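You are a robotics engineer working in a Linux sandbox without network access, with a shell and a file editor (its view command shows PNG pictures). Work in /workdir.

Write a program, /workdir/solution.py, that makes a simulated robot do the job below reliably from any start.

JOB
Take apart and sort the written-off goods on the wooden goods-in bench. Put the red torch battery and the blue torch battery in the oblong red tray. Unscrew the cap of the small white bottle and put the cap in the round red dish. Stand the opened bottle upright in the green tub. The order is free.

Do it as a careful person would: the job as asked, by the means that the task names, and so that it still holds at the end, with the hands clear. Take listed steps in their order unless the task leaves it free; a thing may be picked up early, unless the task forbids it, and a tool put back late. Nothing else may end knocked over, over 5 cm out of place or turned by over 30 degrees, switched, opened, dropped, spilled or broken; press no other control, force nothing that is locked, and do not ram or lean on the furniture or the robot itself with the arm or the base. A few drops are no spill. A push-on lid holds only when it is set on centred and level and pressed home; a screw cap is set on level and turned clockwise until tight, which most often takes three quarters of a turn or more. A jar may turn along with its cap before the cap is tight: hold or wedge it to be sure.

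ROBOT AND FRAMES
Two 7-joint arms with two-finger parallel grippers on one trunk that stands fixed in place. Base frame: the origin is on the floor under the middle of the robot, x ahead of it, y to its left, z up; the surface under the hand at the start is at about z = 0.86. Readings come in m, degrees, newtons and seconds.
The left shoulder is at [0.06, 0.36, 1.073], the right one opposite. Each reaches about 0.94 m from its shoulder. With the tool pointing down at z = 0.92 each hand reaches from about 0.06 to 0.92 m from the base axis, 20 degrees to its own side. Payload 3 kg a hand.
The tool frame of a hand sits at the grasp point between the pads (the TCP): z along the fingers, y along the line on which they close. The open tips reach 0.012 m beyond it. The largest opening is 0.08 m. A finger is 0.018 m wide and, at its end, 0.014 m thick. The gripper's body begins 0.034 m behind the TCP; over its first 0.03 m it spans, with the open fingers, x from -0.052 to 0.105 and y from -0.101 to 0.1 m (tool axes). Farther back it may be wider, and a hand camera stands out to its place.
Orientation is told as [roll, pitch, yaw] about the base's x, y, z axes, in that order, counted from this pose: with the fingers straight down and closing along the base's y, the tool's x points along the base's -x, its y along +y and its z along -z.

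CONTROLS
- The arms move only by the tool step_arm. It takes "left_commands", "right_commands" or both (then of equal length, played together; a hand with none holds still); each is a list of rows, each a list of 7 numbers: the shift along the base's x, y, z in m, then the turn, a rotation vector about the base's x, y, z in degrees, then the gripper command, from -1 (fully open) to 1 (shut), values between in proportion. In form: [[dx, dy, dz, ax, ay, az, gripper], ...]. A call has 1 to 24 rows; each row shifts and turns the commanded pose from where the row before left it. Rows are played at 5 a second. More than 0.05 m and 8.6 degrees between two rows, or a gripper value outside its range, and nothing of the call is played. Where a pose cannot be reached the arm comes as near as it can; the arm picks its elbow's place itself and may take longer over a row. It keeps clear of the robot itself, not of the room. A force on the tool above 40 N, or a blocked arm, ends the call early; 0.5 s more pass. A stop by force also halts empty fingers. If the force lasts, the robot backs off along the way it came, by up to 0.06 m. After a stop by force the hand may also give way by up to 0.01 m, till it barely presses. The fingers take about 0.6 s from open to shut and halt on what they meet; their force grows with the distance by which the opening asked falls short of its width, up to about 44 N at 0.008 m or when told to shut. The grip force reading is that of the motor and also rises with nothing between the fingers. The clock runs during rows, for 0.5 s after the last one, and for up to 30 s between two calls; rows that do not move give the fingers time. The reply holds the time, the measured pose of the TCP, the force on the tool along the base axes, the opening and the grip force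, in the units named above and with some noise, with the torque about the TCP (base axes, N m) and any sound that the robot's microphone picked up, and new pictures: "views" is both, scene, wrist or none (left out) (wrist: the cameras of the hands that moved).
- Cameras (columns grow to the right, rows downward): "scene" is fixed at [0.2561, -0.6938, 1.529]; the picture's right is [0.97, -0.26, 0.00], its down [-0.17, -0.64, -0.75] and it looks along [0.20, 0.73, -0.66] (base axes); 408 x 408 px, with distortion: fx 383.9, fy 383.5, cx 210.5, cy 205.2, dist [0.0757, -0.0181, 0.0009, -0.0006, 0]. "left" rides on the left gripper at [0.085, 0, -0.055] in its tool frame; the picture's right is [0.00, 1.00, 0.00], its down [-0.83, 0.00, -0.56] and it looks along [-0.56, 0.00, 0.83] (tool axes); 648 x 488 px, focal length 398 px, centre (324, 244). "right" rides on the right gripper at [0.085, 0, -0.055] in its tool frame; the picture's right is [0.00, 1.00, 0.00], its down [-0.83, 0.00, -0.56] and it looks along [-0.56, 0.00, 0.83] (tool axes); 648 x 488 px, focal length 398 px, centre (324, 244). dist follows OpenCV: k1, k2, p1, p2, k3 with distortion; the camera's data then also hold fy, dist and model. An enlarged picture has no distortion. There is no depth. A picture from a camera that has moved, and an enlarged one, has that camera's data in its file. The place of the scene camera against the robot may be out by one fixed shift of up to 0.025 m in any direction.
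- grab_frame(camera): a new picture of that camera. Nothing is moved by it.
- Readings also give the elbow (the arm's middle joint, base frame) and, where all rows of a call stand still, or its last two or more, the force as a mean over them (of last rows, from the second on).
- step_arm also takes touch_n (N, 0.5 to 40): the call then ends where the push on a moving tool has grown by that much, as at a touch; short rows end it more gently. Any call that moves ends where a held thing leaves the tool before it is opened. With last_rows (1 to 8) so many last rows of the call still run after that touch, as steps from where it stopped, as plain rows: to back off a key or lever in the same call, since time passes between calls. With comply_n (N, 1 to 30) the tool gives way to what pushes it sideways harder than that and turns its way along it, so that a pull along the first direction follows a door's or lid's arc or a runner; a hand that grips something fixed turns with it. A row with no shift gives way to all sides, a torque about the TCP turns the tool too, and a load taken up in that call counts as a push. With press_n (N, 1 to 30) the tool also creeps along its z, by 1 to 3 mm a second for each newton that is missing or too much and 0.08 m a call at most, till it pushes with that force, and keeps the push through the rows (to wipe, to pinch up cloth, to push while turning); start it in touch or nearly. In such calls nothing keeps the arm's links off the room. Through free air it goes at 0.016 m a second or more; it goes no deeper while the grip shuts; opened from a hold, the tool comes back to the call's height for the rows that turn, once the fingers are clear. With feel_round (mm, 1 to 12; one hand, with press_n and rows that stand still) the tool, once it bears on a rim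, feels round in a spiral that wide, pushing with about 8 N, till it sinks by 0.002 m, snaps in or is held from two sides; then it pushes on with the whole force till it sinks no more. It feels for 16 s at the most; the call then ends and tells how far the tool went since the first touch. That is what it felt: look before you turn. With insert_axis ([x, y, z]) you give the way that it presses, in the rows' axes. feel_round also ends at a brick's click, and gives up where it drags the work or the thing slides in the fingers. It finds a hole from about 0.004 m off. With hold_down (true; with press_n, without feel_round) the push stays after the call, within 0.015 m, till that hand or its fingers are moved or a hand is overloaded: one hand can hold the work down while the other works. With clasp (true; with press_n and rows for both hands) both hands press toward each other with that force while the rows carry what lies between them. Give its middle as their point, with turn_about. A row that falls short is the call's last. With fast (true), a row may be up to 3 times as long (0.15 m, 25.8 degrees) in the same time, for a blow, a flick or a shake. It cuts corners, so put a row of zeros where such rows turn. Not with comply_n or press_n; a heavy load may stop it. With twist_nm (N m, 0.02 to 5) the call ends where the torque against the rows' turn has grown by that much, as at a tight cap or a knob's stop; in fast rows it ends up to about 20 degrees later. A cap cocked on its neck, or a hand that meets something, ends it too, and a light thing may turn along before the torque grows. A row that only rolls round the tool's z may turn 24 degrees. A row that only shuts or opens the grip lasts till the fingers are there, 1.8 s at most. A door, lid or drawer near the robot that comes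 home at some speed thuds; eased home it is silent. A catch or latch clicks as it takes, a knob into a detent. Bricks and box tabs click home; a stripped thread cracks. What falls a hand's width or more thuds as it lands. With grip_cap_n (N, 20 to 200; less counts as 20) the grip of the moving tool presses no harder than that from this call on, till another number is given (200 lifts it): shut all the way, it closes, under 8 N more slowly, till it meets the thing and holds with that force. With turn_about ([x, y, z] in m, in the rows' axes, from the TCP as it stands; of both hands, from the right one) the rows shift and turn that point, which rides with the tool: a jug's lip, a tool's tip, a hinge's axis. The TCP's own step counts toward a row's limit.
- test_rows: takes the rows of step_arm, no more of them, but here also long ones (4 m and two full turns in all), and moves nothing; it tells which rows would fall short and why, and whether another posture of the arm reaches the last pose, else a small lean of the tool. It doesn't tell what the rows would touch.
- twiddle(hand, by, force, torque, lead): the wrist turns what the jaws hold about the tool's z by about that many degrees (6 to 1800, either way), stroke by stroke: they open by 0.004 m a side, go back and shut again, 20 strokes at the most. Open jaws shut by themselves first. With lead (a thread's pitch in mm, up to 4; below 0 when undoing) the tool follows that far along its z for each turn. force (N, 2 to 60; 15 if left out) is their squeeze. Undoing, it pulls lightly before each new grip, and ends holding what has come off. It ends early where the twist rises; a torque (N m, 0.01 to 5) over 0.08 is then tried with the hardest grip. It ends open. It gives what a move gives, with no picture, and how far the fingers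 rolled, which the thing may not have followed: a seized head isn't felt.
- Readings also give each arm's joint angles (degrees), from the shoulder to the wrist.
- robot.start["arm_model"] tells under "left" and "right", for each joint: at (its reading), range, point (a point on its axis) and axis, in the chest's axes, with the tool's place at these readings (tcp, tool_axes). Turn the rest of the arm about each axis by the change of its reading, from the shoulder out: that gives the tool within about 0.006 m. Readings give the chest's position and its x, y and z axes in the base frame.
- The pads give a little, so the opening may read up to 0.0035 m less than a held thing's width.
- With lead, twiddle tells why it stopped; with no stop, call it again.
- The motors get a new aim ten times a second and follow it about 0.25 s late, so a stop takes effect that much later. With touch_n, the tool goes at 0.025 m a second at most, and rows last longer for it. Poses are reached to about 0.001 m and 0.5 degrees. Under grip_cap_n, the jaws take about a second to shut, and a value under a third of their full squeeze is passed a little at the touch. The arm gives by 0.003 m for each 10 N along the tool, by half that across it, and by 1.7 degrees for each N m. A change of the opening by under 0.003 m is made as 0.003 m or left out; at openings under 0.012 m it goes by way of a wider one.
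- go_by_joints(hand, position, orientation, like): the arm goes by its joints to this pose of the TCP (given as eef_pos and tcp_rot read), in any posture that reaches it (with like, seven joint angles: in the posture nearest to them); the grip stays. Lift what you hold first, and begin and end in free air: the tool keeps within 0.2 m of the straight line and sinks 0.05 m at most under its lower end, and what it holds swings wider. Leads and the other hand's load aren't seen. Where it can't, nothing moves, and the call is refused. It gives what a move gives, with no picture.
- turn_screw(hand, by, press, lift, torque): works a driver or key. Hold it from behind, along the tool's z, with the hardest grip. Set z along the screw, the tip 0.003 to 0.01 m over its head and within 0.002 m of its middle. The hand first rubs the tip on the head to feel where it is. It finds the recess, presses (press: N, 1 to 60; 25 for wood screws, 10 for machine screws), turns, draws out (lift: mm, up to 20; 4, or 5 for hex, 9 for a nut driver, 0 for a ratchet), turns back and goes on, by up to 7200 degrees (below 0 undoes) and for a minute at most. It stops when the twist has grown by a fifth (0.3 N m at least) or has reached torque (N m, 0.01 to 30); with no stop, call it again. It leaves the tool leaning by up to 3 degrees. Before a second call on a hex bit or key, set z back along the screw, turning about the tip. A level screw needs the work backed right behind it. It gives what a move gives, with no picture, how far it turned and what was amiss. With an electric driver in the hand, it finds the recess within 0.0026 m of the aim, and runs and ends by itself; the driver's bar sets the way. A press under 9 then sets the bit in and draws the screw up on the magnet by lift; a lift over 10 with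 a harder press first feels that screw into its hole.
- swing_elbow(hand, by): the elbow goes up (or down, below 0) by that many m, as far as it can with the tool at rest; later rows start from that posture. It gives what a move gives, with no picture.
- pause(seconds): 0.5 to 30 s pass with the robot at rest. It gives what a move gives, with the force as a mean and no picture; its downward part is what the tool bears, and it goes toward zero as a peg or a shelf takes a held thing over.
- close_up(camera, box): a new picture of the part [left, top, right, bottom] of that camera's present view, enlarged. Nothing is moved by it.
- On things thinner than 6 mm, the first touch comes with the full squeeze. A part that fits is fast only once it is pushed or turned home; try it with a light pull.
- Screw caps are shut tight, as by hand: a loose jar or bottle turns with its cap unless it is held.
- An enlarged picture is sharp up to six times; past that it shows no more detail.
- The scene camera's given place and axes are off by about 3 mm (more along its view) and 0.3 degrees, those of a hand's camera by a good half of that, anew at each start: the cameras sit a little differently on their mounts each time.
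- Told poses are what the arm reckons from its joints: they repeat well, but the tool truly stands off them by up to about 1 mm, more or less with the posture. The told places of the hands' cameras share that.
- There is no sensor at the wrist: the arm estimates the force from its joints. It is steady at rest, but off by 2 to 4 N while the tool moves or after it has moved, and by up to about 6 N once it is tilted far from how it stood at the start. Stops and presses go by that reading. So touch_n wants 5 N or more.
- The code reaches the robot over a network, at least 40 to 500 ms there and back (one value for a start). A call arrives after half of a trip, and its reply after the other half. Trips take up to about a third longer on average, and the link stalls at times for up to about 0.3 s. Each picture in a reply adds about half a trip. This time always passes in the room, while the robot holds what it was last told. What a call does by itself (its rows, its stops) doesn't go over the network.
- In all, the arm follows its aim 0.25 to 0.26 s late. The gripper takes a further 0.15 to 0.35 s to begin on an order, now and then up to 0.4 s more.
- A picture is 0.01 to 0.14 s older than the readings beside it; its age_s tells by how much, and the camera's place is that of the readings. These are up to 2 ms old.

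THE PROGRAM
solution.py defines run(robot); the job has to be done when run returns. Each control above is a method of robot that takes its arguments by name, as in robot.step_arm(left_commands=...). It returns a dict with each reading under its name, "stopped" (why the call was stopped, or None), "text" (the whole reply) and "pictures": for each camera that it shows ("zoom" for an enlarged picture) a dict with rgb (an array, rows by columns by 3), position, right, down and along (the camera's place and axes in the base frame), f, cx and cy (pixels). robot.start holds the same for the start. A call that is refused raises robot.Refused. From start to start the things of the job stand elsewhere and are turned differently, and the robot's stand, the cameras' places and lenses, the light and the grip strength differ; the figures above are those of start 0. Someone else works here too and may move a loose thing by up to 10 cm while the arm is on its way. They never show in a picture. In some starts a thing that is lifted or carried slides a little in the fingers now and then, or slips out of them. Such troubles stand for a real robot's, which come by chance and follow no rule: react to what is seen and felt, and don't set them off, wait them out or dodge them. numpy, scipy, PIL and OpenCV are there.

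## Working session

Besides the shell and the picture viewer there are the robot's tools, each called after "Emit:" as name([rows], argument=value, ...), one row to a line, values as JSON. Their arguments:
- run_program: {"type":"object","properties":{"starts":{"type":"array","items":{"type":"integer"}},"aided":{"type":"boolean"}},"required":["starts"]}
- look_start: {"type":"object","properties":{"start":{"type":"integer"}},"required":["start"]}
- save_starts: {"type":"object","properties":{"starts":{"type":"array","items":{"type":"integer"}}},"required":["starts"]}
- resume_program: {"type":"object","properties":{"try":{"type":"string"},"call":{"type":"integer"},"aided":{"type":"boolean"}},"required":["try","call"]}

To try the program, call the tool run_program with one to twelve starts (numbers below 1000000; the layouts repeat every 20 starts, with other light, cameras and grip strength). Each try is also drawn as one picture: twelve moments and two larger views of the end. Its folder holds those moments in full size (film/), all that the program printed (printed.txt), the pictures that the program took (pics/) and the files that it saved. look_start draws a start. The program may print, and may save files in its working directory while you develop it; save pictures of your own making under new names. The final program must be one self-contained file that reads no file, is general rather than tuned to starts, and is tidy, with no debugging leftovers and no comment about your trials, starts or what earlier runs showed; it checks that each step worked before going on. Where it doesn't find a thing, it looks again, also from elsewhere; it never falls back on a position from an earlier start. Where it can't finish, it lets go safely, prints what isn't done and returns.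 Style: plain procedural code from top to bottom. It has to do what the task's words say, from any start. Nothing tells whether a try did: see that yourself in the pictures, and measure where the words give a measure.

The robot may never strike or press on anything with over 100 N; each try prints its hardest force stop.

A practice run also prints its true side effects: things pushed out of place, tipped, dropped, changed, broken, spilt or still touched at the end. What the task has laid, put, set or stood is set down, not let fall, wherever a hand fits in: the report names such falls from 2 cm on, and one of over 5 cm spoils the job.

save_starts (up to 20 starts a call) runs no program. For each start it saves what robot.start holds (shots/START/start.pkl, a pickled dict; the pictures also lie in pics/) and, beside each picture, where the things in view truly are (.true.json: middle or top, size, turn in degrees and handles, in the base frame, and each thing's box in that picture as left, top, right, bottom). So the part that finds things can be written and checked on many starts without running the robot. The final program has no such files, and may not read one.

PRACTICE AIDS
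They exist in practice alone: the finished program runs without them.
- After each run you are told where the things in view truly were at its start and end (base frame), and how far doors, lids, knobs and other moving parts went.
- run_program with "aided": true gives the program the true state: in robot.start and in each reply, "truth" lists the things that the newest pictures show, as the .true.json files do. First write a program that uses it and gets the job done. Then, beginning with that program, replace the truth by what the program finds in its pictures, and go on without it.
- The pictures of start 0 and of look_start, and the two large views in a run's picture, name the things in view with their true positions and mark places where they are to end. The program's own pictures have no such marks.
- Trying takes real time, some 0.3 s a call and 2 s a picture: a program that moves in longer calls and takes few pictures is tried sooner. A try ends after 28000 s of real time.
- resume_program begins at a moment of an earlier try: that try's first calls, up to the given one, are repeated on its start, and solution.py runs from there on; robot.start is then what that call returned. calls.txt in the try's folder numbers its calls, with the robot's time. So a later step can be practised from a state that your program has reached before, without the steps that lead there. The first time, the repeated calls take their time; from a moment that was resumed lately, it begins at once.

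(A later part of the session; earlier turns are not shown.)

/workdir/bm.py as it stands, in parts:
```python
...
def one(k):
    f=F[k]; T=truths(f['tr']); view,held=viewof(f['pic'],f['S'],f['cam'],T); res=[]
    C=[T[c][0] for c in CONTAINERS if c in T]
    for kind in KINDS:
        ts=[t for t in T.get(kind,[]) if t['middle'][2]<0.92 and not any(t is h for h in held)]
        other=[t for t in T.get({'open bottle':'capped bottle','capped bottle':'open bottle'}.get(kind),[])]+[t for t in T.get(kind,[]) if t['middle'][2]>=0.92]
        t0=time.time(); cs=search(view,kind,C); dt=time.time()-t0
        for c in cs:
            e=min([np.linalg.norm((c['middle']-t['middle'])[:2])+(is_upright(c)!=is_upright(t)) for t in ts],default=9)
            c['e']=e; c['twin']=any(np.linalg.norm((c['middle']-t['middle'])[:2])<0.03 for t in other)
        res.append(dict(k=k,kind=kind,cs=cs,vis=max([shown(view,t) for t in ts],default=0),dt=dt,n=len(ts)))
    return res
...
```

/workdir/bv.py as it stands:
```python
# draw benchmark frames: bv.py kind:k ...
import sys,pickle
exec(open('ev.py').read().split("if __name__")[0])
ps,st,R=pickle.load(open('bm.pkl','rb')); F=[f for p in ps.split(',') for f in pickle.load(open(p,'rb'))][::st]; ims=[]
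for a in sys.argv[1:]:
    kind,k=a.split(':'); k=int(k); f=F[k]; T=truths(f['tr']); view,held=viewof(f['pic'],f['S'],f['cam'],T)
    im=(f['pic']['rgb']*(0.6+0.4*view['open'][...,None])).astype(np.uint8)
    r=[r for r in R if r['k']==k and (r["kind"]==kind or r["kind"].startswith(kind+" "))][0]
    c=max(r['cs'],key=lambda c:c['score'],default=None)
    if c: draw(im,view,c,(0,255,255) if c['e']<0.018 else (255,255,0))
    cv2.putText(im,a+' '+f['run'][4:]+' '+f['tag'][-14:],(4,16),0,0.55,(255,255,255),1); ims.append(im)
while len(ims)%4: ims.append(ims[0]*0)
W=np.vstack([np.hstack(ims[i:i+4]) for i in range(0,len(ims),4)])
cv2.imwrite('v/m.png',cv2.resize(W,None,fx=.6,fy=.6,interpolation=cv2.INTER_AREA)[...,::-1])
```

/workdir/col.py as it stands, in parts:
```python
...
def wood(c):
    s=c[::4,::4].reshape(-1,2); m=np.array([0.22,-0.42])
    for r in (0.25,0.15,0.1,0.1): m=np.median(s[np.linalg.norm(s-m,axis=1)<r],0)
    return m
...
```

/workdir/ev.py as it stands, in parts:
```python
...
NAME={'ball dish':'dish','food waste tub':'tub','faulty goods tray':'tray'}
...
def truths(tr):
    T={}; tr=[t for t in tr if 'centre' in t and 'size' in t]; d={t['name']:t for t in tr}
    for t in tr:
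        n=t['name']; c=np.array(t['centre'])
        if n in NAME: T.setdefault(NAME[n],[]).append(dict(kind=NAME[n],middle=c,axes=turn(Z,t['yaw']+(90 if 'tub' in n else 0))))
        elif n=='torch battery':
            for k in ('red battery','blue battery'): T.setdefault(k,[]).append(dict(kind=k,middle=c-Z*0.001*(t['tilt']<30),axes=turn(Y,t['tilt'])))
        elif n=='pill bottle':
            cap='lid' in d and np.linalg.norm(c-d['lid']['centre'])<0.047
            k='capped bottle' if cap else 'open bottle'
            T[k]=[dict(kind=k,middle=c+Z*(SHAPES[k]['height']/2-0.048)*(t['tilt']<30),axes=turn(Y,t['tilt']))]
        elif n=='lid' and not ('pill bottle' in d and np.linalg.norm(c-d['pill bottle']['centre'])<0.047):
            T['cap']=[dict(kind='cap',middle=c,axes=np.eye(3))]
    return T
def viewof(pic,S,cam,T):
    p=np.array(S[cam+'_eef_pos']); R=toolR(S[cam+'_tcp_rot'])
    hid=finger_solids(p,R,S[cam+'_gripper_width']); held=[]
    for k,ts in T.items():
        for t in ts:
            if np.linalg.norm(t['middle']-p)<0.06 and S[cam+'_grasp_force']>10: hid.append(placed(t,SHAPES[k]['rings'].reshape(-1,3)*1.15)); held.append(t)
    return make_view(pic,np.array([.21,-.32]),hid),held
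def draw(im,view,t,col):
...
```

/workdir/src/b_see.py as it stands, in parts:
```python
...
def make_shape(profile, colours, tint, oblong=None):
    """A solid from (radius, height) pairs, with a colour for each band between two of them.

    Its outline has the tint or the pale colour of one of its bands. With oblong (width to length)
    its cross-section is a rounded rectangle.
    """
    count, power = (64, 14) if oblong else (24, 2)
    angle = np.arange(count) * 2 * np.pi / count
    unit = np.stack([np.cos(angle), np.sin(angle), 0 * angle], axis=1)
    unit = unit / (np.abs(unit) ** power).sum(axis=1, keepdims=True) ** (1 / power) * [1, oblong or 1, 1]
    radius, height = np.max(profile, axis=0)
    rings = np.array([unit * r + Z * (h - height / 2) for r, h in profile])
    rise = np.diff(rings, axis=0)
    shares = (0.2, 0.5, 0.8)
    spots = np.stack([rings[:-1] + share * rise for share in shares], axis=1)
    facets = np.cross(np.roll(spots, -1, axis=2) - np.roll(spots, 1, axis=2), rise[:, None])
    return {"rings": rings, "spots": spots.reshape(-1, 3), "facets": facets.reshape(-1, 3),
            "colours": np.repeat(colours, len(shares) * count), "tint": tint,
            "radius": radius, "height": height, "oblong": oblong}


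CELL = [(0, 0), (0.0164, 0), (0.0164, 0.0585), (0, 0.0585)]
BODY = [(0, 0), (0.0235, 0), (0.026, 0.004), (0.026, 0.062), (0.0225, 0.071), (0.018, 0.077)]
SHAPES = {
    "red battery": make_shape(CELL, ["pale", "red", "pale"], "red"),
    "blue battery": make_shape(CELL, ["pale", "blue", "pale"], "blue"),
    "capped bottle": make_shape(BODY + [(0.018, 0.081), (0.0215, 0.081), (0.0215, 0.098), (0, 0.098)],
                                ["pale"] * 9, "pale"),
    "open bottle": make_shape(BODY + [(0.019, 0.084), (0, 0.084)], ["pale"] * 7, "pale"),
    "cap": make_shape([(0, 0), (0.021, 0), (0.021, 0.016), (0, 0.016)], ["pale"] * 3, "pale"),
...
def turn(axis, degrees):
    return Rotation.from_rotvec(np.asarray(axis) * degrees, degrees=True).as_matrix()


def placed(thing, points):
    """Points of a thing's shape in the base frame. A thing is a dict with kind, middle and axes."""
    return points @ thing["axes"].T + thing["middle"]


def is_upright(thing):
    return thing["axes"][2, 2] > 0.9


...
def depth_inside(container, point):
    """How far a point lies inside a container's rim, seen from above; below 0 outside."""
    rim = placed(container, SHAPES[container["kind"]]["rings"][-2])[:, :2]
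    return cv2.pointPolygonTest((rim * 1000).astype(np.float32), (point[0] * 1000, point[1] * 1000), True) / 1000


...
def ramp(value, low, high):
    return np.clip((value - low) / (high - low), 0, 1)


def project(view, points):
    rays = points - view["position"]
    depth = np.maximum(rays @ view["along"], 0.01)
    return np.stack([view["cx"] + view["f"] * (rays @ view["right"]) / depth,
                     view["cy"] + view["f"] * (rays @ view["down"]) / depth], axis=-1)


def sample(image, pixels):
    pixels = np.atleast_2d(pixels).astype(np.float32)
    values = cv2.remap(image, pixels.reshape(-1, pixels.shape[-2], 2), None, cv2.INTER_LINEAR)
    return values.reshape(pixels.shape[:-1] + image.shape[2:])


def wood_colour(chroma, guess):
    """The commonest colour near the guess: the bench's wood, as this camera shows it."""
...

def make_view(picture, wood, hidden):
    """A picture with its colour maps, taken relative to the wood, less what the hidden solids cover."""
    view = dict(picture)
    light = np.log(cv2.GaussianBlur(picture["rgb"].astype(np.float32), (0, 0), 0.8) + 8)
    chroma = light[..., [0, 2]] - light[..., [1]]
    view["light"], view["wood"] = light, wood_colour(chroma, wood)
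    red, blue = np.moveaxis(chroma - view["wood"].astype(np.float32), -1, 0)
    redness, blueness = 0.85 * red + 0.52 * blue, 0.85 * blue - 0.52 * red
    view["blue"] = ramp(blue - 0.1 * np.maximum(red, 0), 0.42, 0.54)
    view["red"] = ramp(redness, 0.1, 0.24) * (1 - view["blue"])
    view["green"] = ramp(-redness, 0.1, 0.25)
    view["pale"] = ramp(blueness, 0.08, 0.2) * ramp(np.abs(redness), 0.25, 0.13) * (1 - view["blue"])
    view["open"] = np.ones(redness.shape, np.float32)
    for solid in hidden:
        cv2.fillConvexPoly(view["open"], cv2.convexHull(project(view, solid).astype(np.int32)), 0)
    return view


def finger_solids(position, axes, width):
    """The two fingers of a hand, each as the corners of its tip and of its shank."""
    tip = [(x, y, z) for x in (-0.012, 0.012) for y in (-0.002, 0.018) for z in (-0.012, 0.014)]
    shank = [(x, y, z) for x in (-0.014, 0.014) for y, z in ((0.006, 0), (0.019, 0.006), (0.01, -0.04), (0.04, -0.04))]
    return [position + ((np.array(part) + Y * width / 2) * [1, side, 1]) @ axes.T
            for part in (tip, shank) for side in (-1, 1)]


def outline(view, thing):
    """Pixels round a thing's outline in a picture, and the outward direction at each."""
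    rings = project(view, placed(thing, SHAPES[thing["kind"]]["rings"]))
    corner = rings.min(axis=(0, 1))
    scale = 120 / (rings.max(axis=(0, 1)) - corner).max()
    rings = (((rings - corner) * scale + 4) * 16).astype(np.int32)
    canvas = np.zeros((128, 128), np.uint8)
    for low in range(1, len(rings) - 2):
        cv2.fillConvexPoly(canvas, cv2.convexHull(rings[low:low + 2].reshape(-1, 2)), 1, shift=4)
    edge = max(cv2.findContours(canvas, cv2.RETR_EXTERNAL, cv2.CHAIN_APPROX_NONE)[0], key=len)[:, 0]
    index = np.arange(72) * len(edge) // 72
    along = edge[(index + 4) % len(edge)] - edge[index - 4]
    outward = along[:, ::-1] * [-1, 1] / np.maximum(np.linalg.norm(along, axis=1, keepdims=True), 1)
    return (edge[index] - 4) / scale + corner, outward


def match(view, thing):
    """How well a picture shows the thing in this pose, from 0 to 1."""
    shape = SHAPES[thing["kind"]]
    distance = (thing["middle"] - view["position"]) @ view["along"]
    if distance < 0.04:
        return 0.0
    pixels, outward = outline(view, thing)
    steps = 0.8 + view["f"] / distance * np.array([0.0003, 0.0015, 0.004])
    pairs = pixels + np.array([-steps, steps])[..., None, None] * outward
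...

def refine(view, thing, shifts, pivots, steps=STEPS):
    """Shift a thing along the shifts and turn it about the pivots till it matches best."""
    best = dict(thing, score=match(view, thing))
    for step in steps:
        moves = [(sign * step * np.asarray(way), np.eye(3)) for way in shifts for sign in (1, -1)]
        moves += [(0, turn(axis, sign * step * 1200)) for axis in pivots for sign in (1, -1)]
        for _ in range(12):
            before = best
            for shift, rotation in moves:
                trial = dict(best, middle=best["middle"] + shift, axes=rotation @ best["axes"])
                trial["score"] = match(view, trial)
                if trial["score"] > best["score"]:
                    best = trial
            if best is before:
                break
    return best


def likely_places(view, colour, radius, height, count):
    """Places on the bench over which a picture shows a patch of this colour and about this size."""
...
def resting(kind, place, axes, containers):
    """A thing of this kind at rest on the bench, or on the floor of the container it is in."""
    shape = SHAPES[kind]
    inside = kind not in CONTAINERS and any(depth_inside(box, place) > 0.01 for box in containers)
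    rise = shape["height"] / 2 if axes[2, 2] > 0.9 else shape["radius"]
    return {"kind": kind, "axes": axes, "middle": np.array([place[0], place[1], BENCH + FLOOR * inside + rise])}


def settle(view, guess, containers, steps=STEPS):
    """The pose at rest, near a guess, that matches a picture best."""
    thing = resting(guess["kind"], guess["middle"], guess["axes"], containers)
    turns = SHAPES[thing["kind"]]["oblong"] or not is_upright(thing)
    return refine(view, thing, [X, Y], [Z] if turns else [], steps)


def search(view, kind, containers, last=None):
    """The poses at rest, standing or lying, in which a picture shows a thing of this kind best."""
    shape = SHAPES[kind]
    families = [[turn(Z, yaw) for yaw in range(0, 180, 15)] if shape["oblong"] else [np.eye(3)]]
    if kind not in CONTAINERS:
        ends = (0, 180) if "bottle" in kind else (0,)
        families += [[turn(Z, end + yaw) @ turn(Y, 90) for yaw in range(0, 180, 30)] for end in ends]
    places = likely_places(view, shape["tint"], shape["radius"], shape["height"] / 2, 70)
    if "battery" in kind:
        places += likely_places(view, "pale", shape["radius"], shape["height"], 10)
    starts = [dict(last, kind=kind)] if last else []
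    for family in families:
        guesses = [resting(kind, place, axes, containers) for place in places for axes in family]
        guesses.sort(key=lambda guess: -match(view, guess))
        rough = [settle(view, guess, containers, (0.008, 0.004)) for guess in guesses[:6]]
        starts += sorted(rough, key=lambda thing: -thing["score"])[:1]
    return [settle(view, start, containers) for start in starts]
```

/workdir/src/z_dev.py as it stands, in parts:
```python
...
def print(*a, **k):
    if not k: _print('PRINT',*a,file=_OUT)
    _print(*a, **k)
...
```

View /workdir/v/m.png

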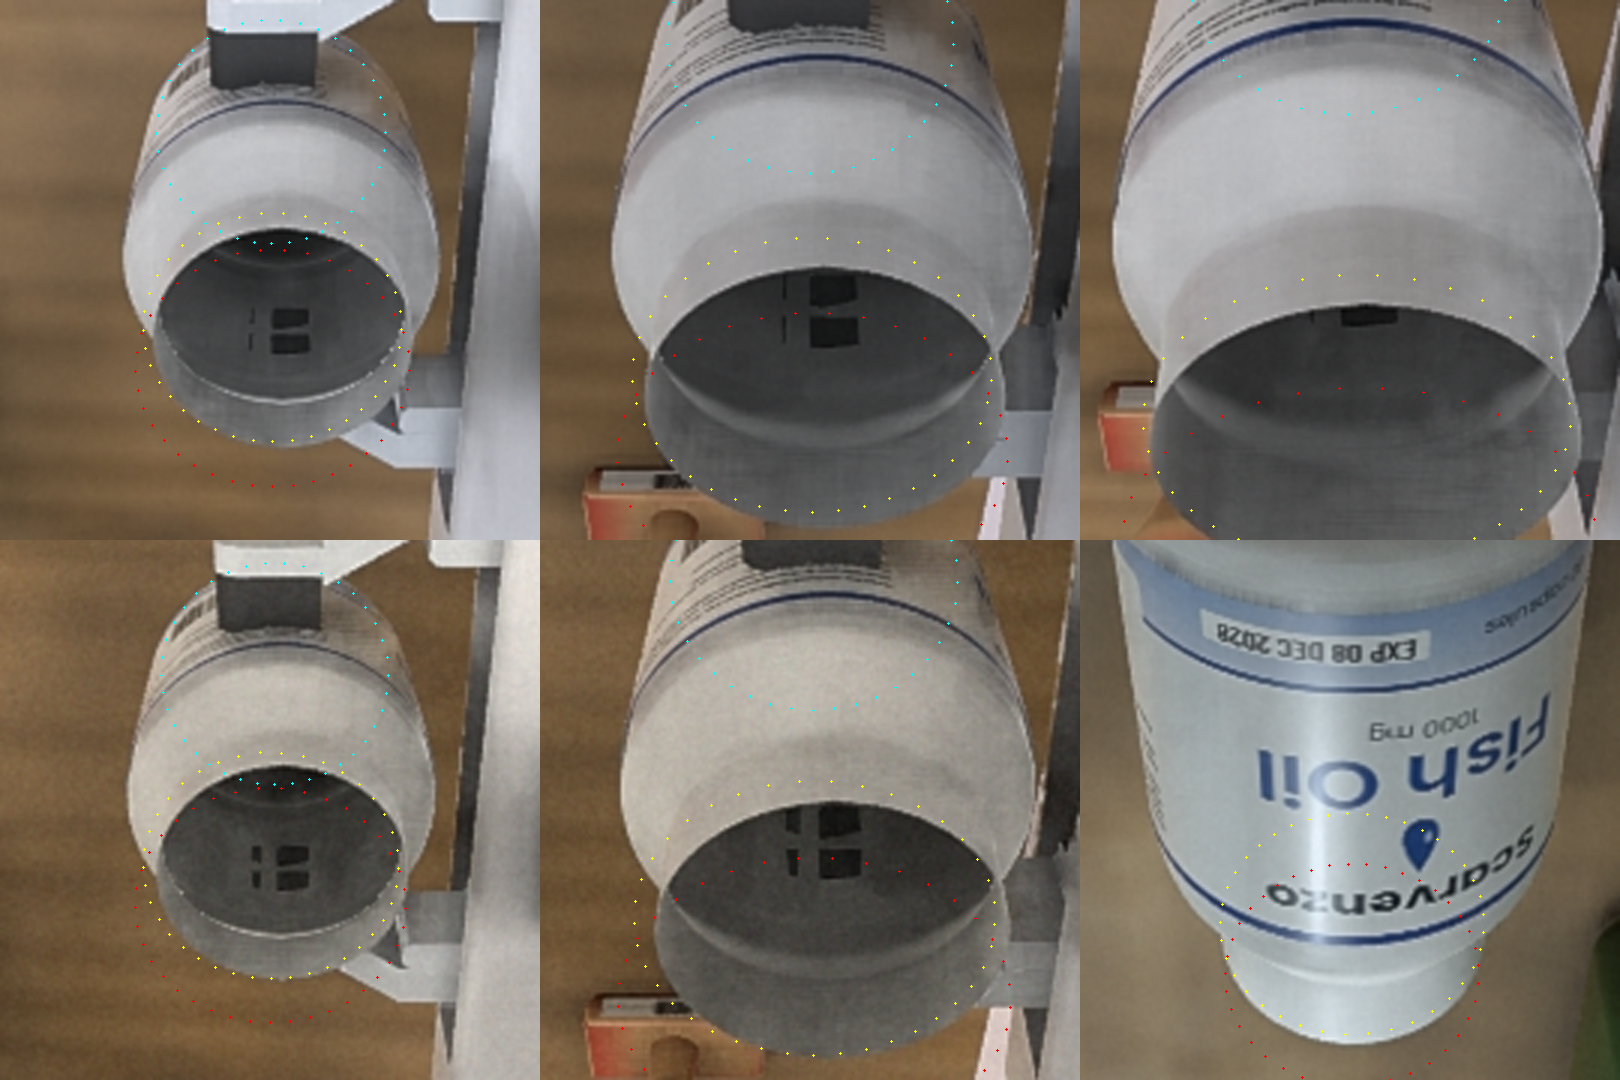

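```bash
cd /workdir && cp -r src src_v1 && cat > src/a_head.py <<'E'
"""Sort the written-off goods: open bottle into the tub, its cap into the dish, batteries into the tray.

Things are found by fitting simple shapes to the pictures of the hand cameras. The bottle is opened
in the air: one hand, the holder, grips its body from the side while the other, the top hand,
unscrews the cap from above. Lengths are in metres, angles in degrees, places in the base frame.
"""
import cv2
import numpy as np
from scipy.spatial.transform import Rotation

X, Y, Z = np.eye(3)
SIDE = {"left": 1, "right": -1}
OTHER = {"left": "right", "right": "left"}
GOAL = {"bottle": "tub", "cap": "dish", "blue battery": "tray", "red battery": "tray"}
CONTAINERS = ("tray", "dish", "tub")
TRIES = 8                     # mishaps with one thing before it is given up

BENCH = 0.86
FLOOR = 0.004                 # thickness of a container's floor
CLEAR = BENCH + 0.12          # what travels above this height passes over the things of the job
HOLD_LEVEL = BENCH + 0.195    # height of the holder, at which its camera passes over a battery
WIDE = 0.08                   # largest opening of the fingers
TIPS = 0.012                  # how far the fingertips reach beyond the grasp point
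REACH = 0.76                  # from a shoulder, seen from above, with the fingers down
TOUCH = 7                     # force in newtons that counts as a touch
SQUEEZE = 25                  # grip force in newtons

# Heights over a standing thing's foot at which it is gripped from above, and its width there.
GRIP = {"red battery": (0.04, 0.033), "blue battery": (0.04, 0.033), "cap": (0.012, 0.044),
        "capped bottle": (0.093, 0.044), "open bottle": (0.091, 0.037)}
BODY_GRIP = 0.024             # height over the bottle's foot at which the holder grips it

# Places from which the hands look over the bench: x, y toward the hand's own side, z and pitch.
LOOKOUTS = ((0.38, 0.22, 1.27, 5), (0.42, 0.04, 1.2, 15), (0.45, 0.42, 1.27, 15), (0.55, 0.15, 1.2, 0))

UNSEEN = 0.4                  # match of what a picture does not show
STILL_THERE = 0.5             # least match for a thing at the place where it is expected
FOUND = 0.58                  # least match for a thing anywhere else
SURE = 0.74                   # match at which the search for a thing ends
STEPS = (0.008, 0.004, 0.002, 0.001, 0.0005)
WOOD = np.array([0.21, -0.32])    # rough colour of wood: log of red and of blue over green


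class Mishap(Exception):
    """A step did not work."""

E
python3 - <<'E'
s=open('/workdir/src/b_see.py').read()
s=s.replace('''    Its outline has the tint or the pale colour of one of its bands. With oblong (width to length)
    its cross-section is a rounded rectangle.
''','''    The tint is the colour by which it is first picked out. With oblong (width to length) its
    cross-section is a rounded rectangle.
''')
s=s.replace('''(0.0225, 0.071), (0.018, 0.077)]''','''(0.0225, 0.071), (0.0178, 0.077)]''')
s=s.replace('''BODY + [(0.018, 0.081), (0.0215''','''BODY + [(0.0178, 0.081), (0.0215''')
s=s.replace('''BODY + [(0.019, 0.084), (0, 0.084)]''','''BODY + [(0.0178, 0.086), (0, 0.086)]''')
old=s[s.index('def make_view'):s.index('def finger_solids')]
new='''def make_view(picture, wood):
    """A picture with its colour maps, taken relative to the wood."""
    view = dict(picture)
    light = np.log(cv2.GaussianBlur(picture["rgb"].astype(np.float32), (0, 0), 0.8) + 8)
    chroma = light[..., [0, 2]] - light[..., [1]]
    view["light"], view["wood"] = light, wood_colour(chroma, wood)
    red, blue = np.moveaxis(chroma - view["wood"].astype(np.float32), -1, 0)
    redness, blueness = 0.85 * red + 0.52 * blue, 0.85 * blue - 0.52 * red
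    view["blue"] = ramp(blue - 0.1 * np.maximum(red, 0), 0.42, 0.54)
    view["red"] = ramp(redness, 0.1, 0.24) * (1 - view["blue"])
    view["green"] = ramp(-redness, 0.1, 0.25)
    view["pale"] = ramp(blueness, 0.08, 0.2) * ramp(np.abs(redness), 0.25, 0.13) * (1 - view["blue"])
    view["open"] = np.ones(redness.shape, np.float32)
    return view


def without(view, solids):
    """A view less what these solids cover, each given by points on it."""
    view = dict(view, open=view["open"].copy())
    for solid in solids:
        cv2.fillConvexPoly(view["open"], cv2.convexHull(project(view, solid).astype(np.int32)), 0)
    return view


'''
s=s.replace(old,new)
s=s.replace('''def is_upright(thing):''','''def solid(thing, scale=1.0):
    return placed(thing, scale * SHAPES[thing["kind"]]["rings"].reshape(-1, 3))


def is_upright(thing):''')
s=s.replace('''    for solid in solids:
        cv2.fillConvexPoly(view["open"], cv2.convexHull(project(view, solid)''','''    for points in solids:
        cv2.fillConvexPoly(view["open"], cv2.convexHull(project(view, points)''')
old=s[s.index('def match'):s.index('def refine')]
new='''def border_match(view, thing):
    """How well a picture shows a border all along a thing's outline, and what share of that is in view."""
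    pixels, outward = outline(view, thing)
    scale = view["f"] / ((thing["middle"] - view["position"]) @ view["along"])
    steps = 0.8 + scale * np.array([0.0003, 0.0015, 0.004])
    pairs = pixels + np.array([-steps, steps])[..., None, None] * outward
    seen = sample(view["open"], pairs).min(axis=0)
    inner, outer = np.stack([sample(view[colour], pairs) for colour in SHAPES[thing["kind"]]["palette"]], axis=1)
    contrast = ramp(np.abs(np.diff(sample(view["light"], pairs), axis=0)[0]).max(axis=-1), 0.04, 0.2)
    alike = np.minimum((inner * outer).sum(axis=0), 1)
    border = np.maximum(np.minimum(inner.sum(axis=0), 1) - alike * (1 - 0.75 * contrast), 0)
    border, seen = (border * seen).mean(axis=0), seen.mean(axis=0)
    whole = border.sum() / max(seen.sum(), 1)
    weakest_third = ((THIRDS @ border + 4 * whole) / (THIRDS @ seen + 4)).min()
    return np.sqrt(whole * weakest_third), seen.mean()


def colour_match(view, thing):
    """How well a picture shows each of a thing's colours on the faces that are turned toward it."""
    shape = SHAPES[thing["kind"]]
    spots = placed(thing, shape["spots"])
    facing = np.maximum(((view["position"] - spots) * (shape["facets"] @ thing["axes"].T)).sum(axis=1), 0)
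    spots = project(view, spots)
    facing = facing * sample(view["open"], spots)
    doubt = 0.02 * facing.sum() + 1e-12
    shares = []
    for colour in shape["palette"]:
        weight = facing * (shape["colours"] == colour)
        shares.append((weight @ sample(view[colour], spots) + 0.5 * doubt) / (weight.sum() + doubt))
    return ramp(min(shares), 0.0, 0.55)


def match(view, thing):
    """How well a picture shows the thing in this pose, from 0 to 1."""
    if (thing["middle"] - view["position"]) @ view["along"] < 0.04:
        return 0.0
    border, shown = border_match(view, thing)
    return float((border * shown + UNSEEN * (1 - shown)) * colour_match(view, thing))


'''
s=s.replace(old,new)
s=s.replace('''"tint": tint,
''','''"palette": sorted(set(colours)), "tint": tint,
''')
s=s.replace('''def outline(view, thing):''','''AROUND = np.arange(72)
THIRDS = (AROUND - AROUND[::6, None]) % 72 < 24


def outline(view, thing):''')
s=s.replace("index = np.arange(72) * len(edge) // 72","index = AROUND * len(edge) // len(AROUND)")
old=s[s.index('def search'):]
new='''def follow(view, thing, containers):
    """The pose at rest, within a few centimetres of where a thing was, that matches a picture best."""
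    span = np.arange(-2, 3) * 0.007
    guesses = [resting(thing["kind"], thing["middle"] + [x, y, 0], thing["axes"], containers) for x in span for y in span]
    return settle(view, max(guesses, key=lambda guess: match(view, guess)), containers)


def is_in_wall(thing, containers):
    return thing["kind"] not in CONTAINERS and any(-0.003 < depth_inside(box, thing["middle"]) < 0.017 for box in containers)


def search(view, kind, containers):
    """The poses at rest, standing and lying, in which a picture shows a thing of this kind best."""
    shape = SHAPES[kind]
    families = [[turn(Z, yaw) for yaw in range(0, 180, 15)] if shape["oblong"] else [np.eye(3)]]
    if kind not in CONTAINERS:
        ends = (0, 180) if "bottle" in kind else (0,)
        families += [[turn(Z, end + yaw) @ turn(Y, 90) for yaw in range(0, 180, 30)] for end in ends]
    places = likely_places(view, shape["tint"], shape["radius"], shape["height"] / 2, 90)
    if "battery" in kind:
        places += likely_places(view, "pale", shape["radius"], shape["height"], 10)
    found = []
    for family in families:
        guesses = [resting(kind, place, axes, containers) for place in places for axes in family]
        guesses = [guess for guess in guesses if not is_in_wall(guess, containers)]
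        guesses.sort(key=lambda guess: -np.prod(border_match(view, guess)) * colour_match(view, guess))
        rough = [settle(view, guess, containers, STEPS[:2]) for guess in guesses[:10]]
        rough.sort(key=lambda thing: -thing["score"])
        found += [settle(view, thing, containers) for thing in rough if not is_in_wall(thing, containers)][:1]
    return found
'''
new=new.replace('''        found += [settle(view, thing, containers) for thing in rough if not is_in_wall(thing, containers)][:1]
    return found''','''        found += [thing for thing in rough if not is_in_wall(thing, containers)][:1]
    return [settle(view, thing, containers) for thing in found]''')
s=s.replace(old,new)
open('/workdir/src/b_see.py','w').write(s)
e=open('/workdir/ev.py').read()
e=e.replace("return make_view(pic,np.array([.21,-.32]),hid),held","return without(make_view(pic,np.array([.21,-.32])),hid),held")
e=e.replace("T={}; tr=[t for t in tr if 'centre' in t and 'size' in t]","T={}; tr=[dict(t,centre=[*t['top'][:2],0.86+SHAPES[NAME[t['name']]]['height']/2]) if t['name'] in NAME and 'centre' not in t and 'top' in t else t for t in tr]; tr=[t for t in tr if 'centre' in t and 'size' in t]")
open('/workdir/ev.py','w').write(e)
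b=open('/workdir/bm.py').read()
b=b.replace("        t0=time.time(); cs=search(view,kind,C)","""        if f['pic']['position'][2]<1.15: continue
        oth=[solid(t,1.1) for k2,tt in T.items() if k2 not in CONTAINERS and k2!=kind and not('bottle' in k2 and 'bottle' in kind) for t in tt if kind not in CONTAINERS and (is_upright(t) or 'cap'==k2) and match(view,t)>0.5 and not ('battery' in kind and 'battery' in k2 and match(view,dict(t,kind=kind))>match(view,t))]
        t0=time.time(); cs=search(without(view,oth),kind,C)""")
open('/workdir/bm.py','w').write(b)
E
time timeout 570 python3 bm.py setA.pkl 2
```

```text
red battery n 17 med 0.75 e90 5.4 t 0.3 
   low [(0.39, 142), (0.56, 113), (0.63, 123), (0.64, 130), (0.73, 58), (0.73, 74), (0.73, 76), (0.74, 88)] 
   false [(0.62, 68), (0.57, 15), (0.56, 141), (0.49, 71), (0.44, 134), (0.43, 75), (0.41, 98), (0.41, 39)]
blue battery n 13 med 0.82 e90 4.7 t 0.2 
   low [(0.51, 140), (0.67, 18), (0.76, 112), (0.78, 125), (0.81, 74), (0.81, 130), (0.82, 88), (0.87, 58)] 
   false [(0.39, 57), (0.38, 75), (0.38, 19), (0.38, 15), (0.37, 123), (0.36, 141), (0.36, 139), (0.36, 134)]
capped bottle n 9 med 0.94 e90 4.6 t 0.7 
   low [(0, 54), (0.9, 38), (0.93, 20), (0.93, 58), (0.94, 39), (0.94, 98), (0.95, 40), (0.96, 76)] 
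   false [(0.78, 99), (0.61, 74), (0.49, 75), (0.49, 12), (0.48, 113), (0.48, 71), (0.48, 54), (0.48, 19)]
open bottle n 4 med 0.69 e90 10.6 t 0.7 
   low [(0.66, 99), (0.69, 112), (0.69, 113), (0.94, 88)] 
   false [(0.61, 74), (0.59, 40), (0.56, 68), (0.56, 12), (0.53, 32), (0.52, 35), (0.51, 54), (0.5, 141)]
cap n 4 med 0.00 e90 2.9 t 0.3 
   low [(0, 15), (0, 71), (0, 74), (0.91, 14)] 
   false [(0.72, 71), (0.68, 68), (0.68, 19), (0.67, 99), (0.67, 88), (0.62, 54), (0.6, 38), (0.57, 15)]
dish n 15 med 0.82 e90 2.9 t 0.1 
   low [(0, 134), (0, 139), (0, 140), (0, 141), (0, 142), (0.79, 32), (0.81, 14), (0.82, 34)] 
   false [(0.53, 68), (0.52, 89), (0.5, 19), (0.49, 124), (0.47, 131), (0.46, 88), (0.46, 75), (0.42, 134)]
tray n 11 med 0.88 e90 6.6 t 0.2 
   low [(0.84, 1), (0.84, 18), (0.86, 74), (0.87, 58), (0.88, 112), (0.88, 113), (0.88, 125), (0.88, 130)] 
   false [(0.48, 124), (0.48, 98), (0.48, 39), (0.48, 14), (0.47, 57), (0.46, 34), (0.45, 69), (0.45, 19)]
tub n 17 med 0.88 e90 4.0 t 0.1 
   low [(0, 139), (0, 142), (0.51, 35), (0.75, 32), (0.83, 12), (0.85, 54), (0.86, 34), (0.87, 71)] 
   false [(0.52, 130), (0.52, 125), (0.52, 112), (0.52, 99), (0.51, 15)]
real	0m56.077s
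user	1m49.163s
sys	0m1.014s
```

```bash
cd /workdir && python3 bv.py red:142 red:113 red:68 red:15 blue:140 capped:99 open:112 open:74 open:40 cap:71 cap:74 cap:68 cap:19 cap:88 dish:139 tub:35
```

```text
(no output)
```

View /workdir/v/m.png

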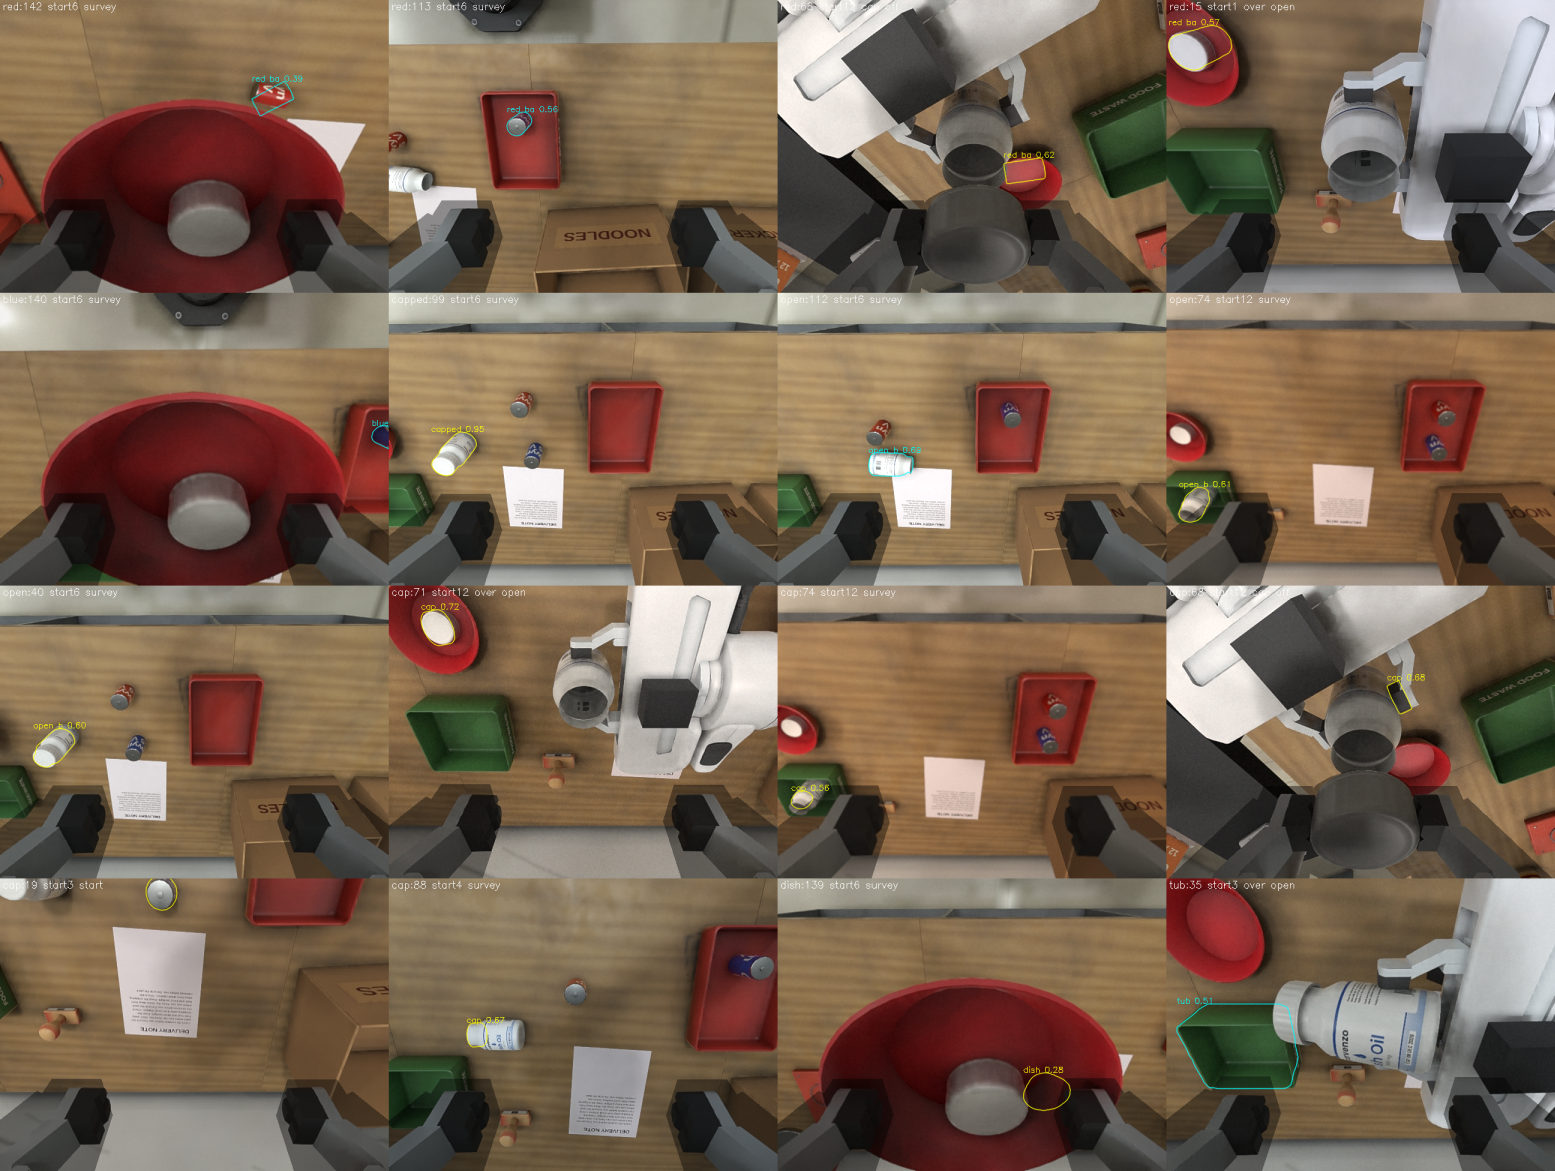

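```bash
cd /workdir && python3 - <<'E'
import pickle
exec(open('ev.py').read().split("if __name__")[0])
F=pickle.load(open('setA.pkl','rb')); ims=[]
for f in F:
    T=truths(f['tr'])
    if f['run'] in('004_start1','004_start12') and f['cam']=='right' and f['tag'] in('clear','survey','over open'):
      for kind in('cap','open bottle'):
        if kind in T and T[kind][0]['middle'][2]<0.92:
            t=T[kind][0]; view,held=viewof(f['pic'],f['S'],f['cam'],T); C=[T[c][0] for c in CONTAINERS if c in T]
            g=follow(view,t,C); print(f['run'],f['tag'],kind,f['S']['right_eef_pos'][2],t['middle'][2],round(g['score'],2),((g['middle']-t['middle'])*1000).round(1))
            px,_=outline(view,t); c=px.mean(0); h=int(np.ptp(px,axis=0).max()*0.7)
            if c[0]<0 or c[1]<0 or c[0]>648: continue
            M=np.array([[130/h,0,130-c[0]*130/h],[0,130/h,130-c[1]*130/h]])
            a=cv2.warpAffine(f['pic']['rgb'],M,(260,260)); m=cv2.warpAffine((np.dstack([view['red']+view['pale'],view['green']+view['pale'],view['pale']]).clip(0,1)*255).astype(np.uint8),M,(260,260))
            for x,y in outline(view,g)[0]@M[:,:2].T+M[:,2]: cv2.circle(m,(int(x),int(y)),1,(0,0,255),-1)
            ims.append(np.vstack([a,m]))
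ims=ims[:12]
while len(ims)<12: ims.append(ims[0]*0)
cv2.imwrite('v/m.png',np.vstack([np.hstack(ims[:6]),np.hstack(ims[6:])])[...,::-1])
E
```

```text
004_start1 clear cap 1.1701 0.873 0.91 [ 2.5  1.5 -1. ]
004_start1 over open cap 1.1698 0.873 0.49 [ 1.5 -1.5 -1. ]
004_start1 over open cap 1.1114 0.873 0.45 [ 1.5 -3.  -1. ]
004_start1 clear cap 1.0797 0.873 0.36 [-14. -14.  -1.]
004_start1 clear open bottle 1.0797 0.907 0.85 [2.5 1.  0. ]
004_start1 survey cap 1.2708 0.873 0.71 [ 2.5  0.  -1. ]
004_start1 survey open bottle 1.2708 0.907 0.93 [1.5 0.  0. ]
004_start12 clear cap 1.1696 0.873 0.87 [ 0.5  0.5 -1. ]
004_start12 over open cap 1.1711 0.873 0.5 [ 1.5  0.  -1. ]
004_start12 over open cap 1.1085 0.873 0.39 [ 2.  -4.5 -1. ]
004_start12 clear open bottle 1.0803 0.907 0.8 [1.5 2.  0. ]
004_start12 survey cap 1.2688 0.873 0.81 [-2.  -0.5 -1. ]
004_start12 survey open bottle 1.2688 0.907 0.7 [-1.5  0.5  0. ]
```

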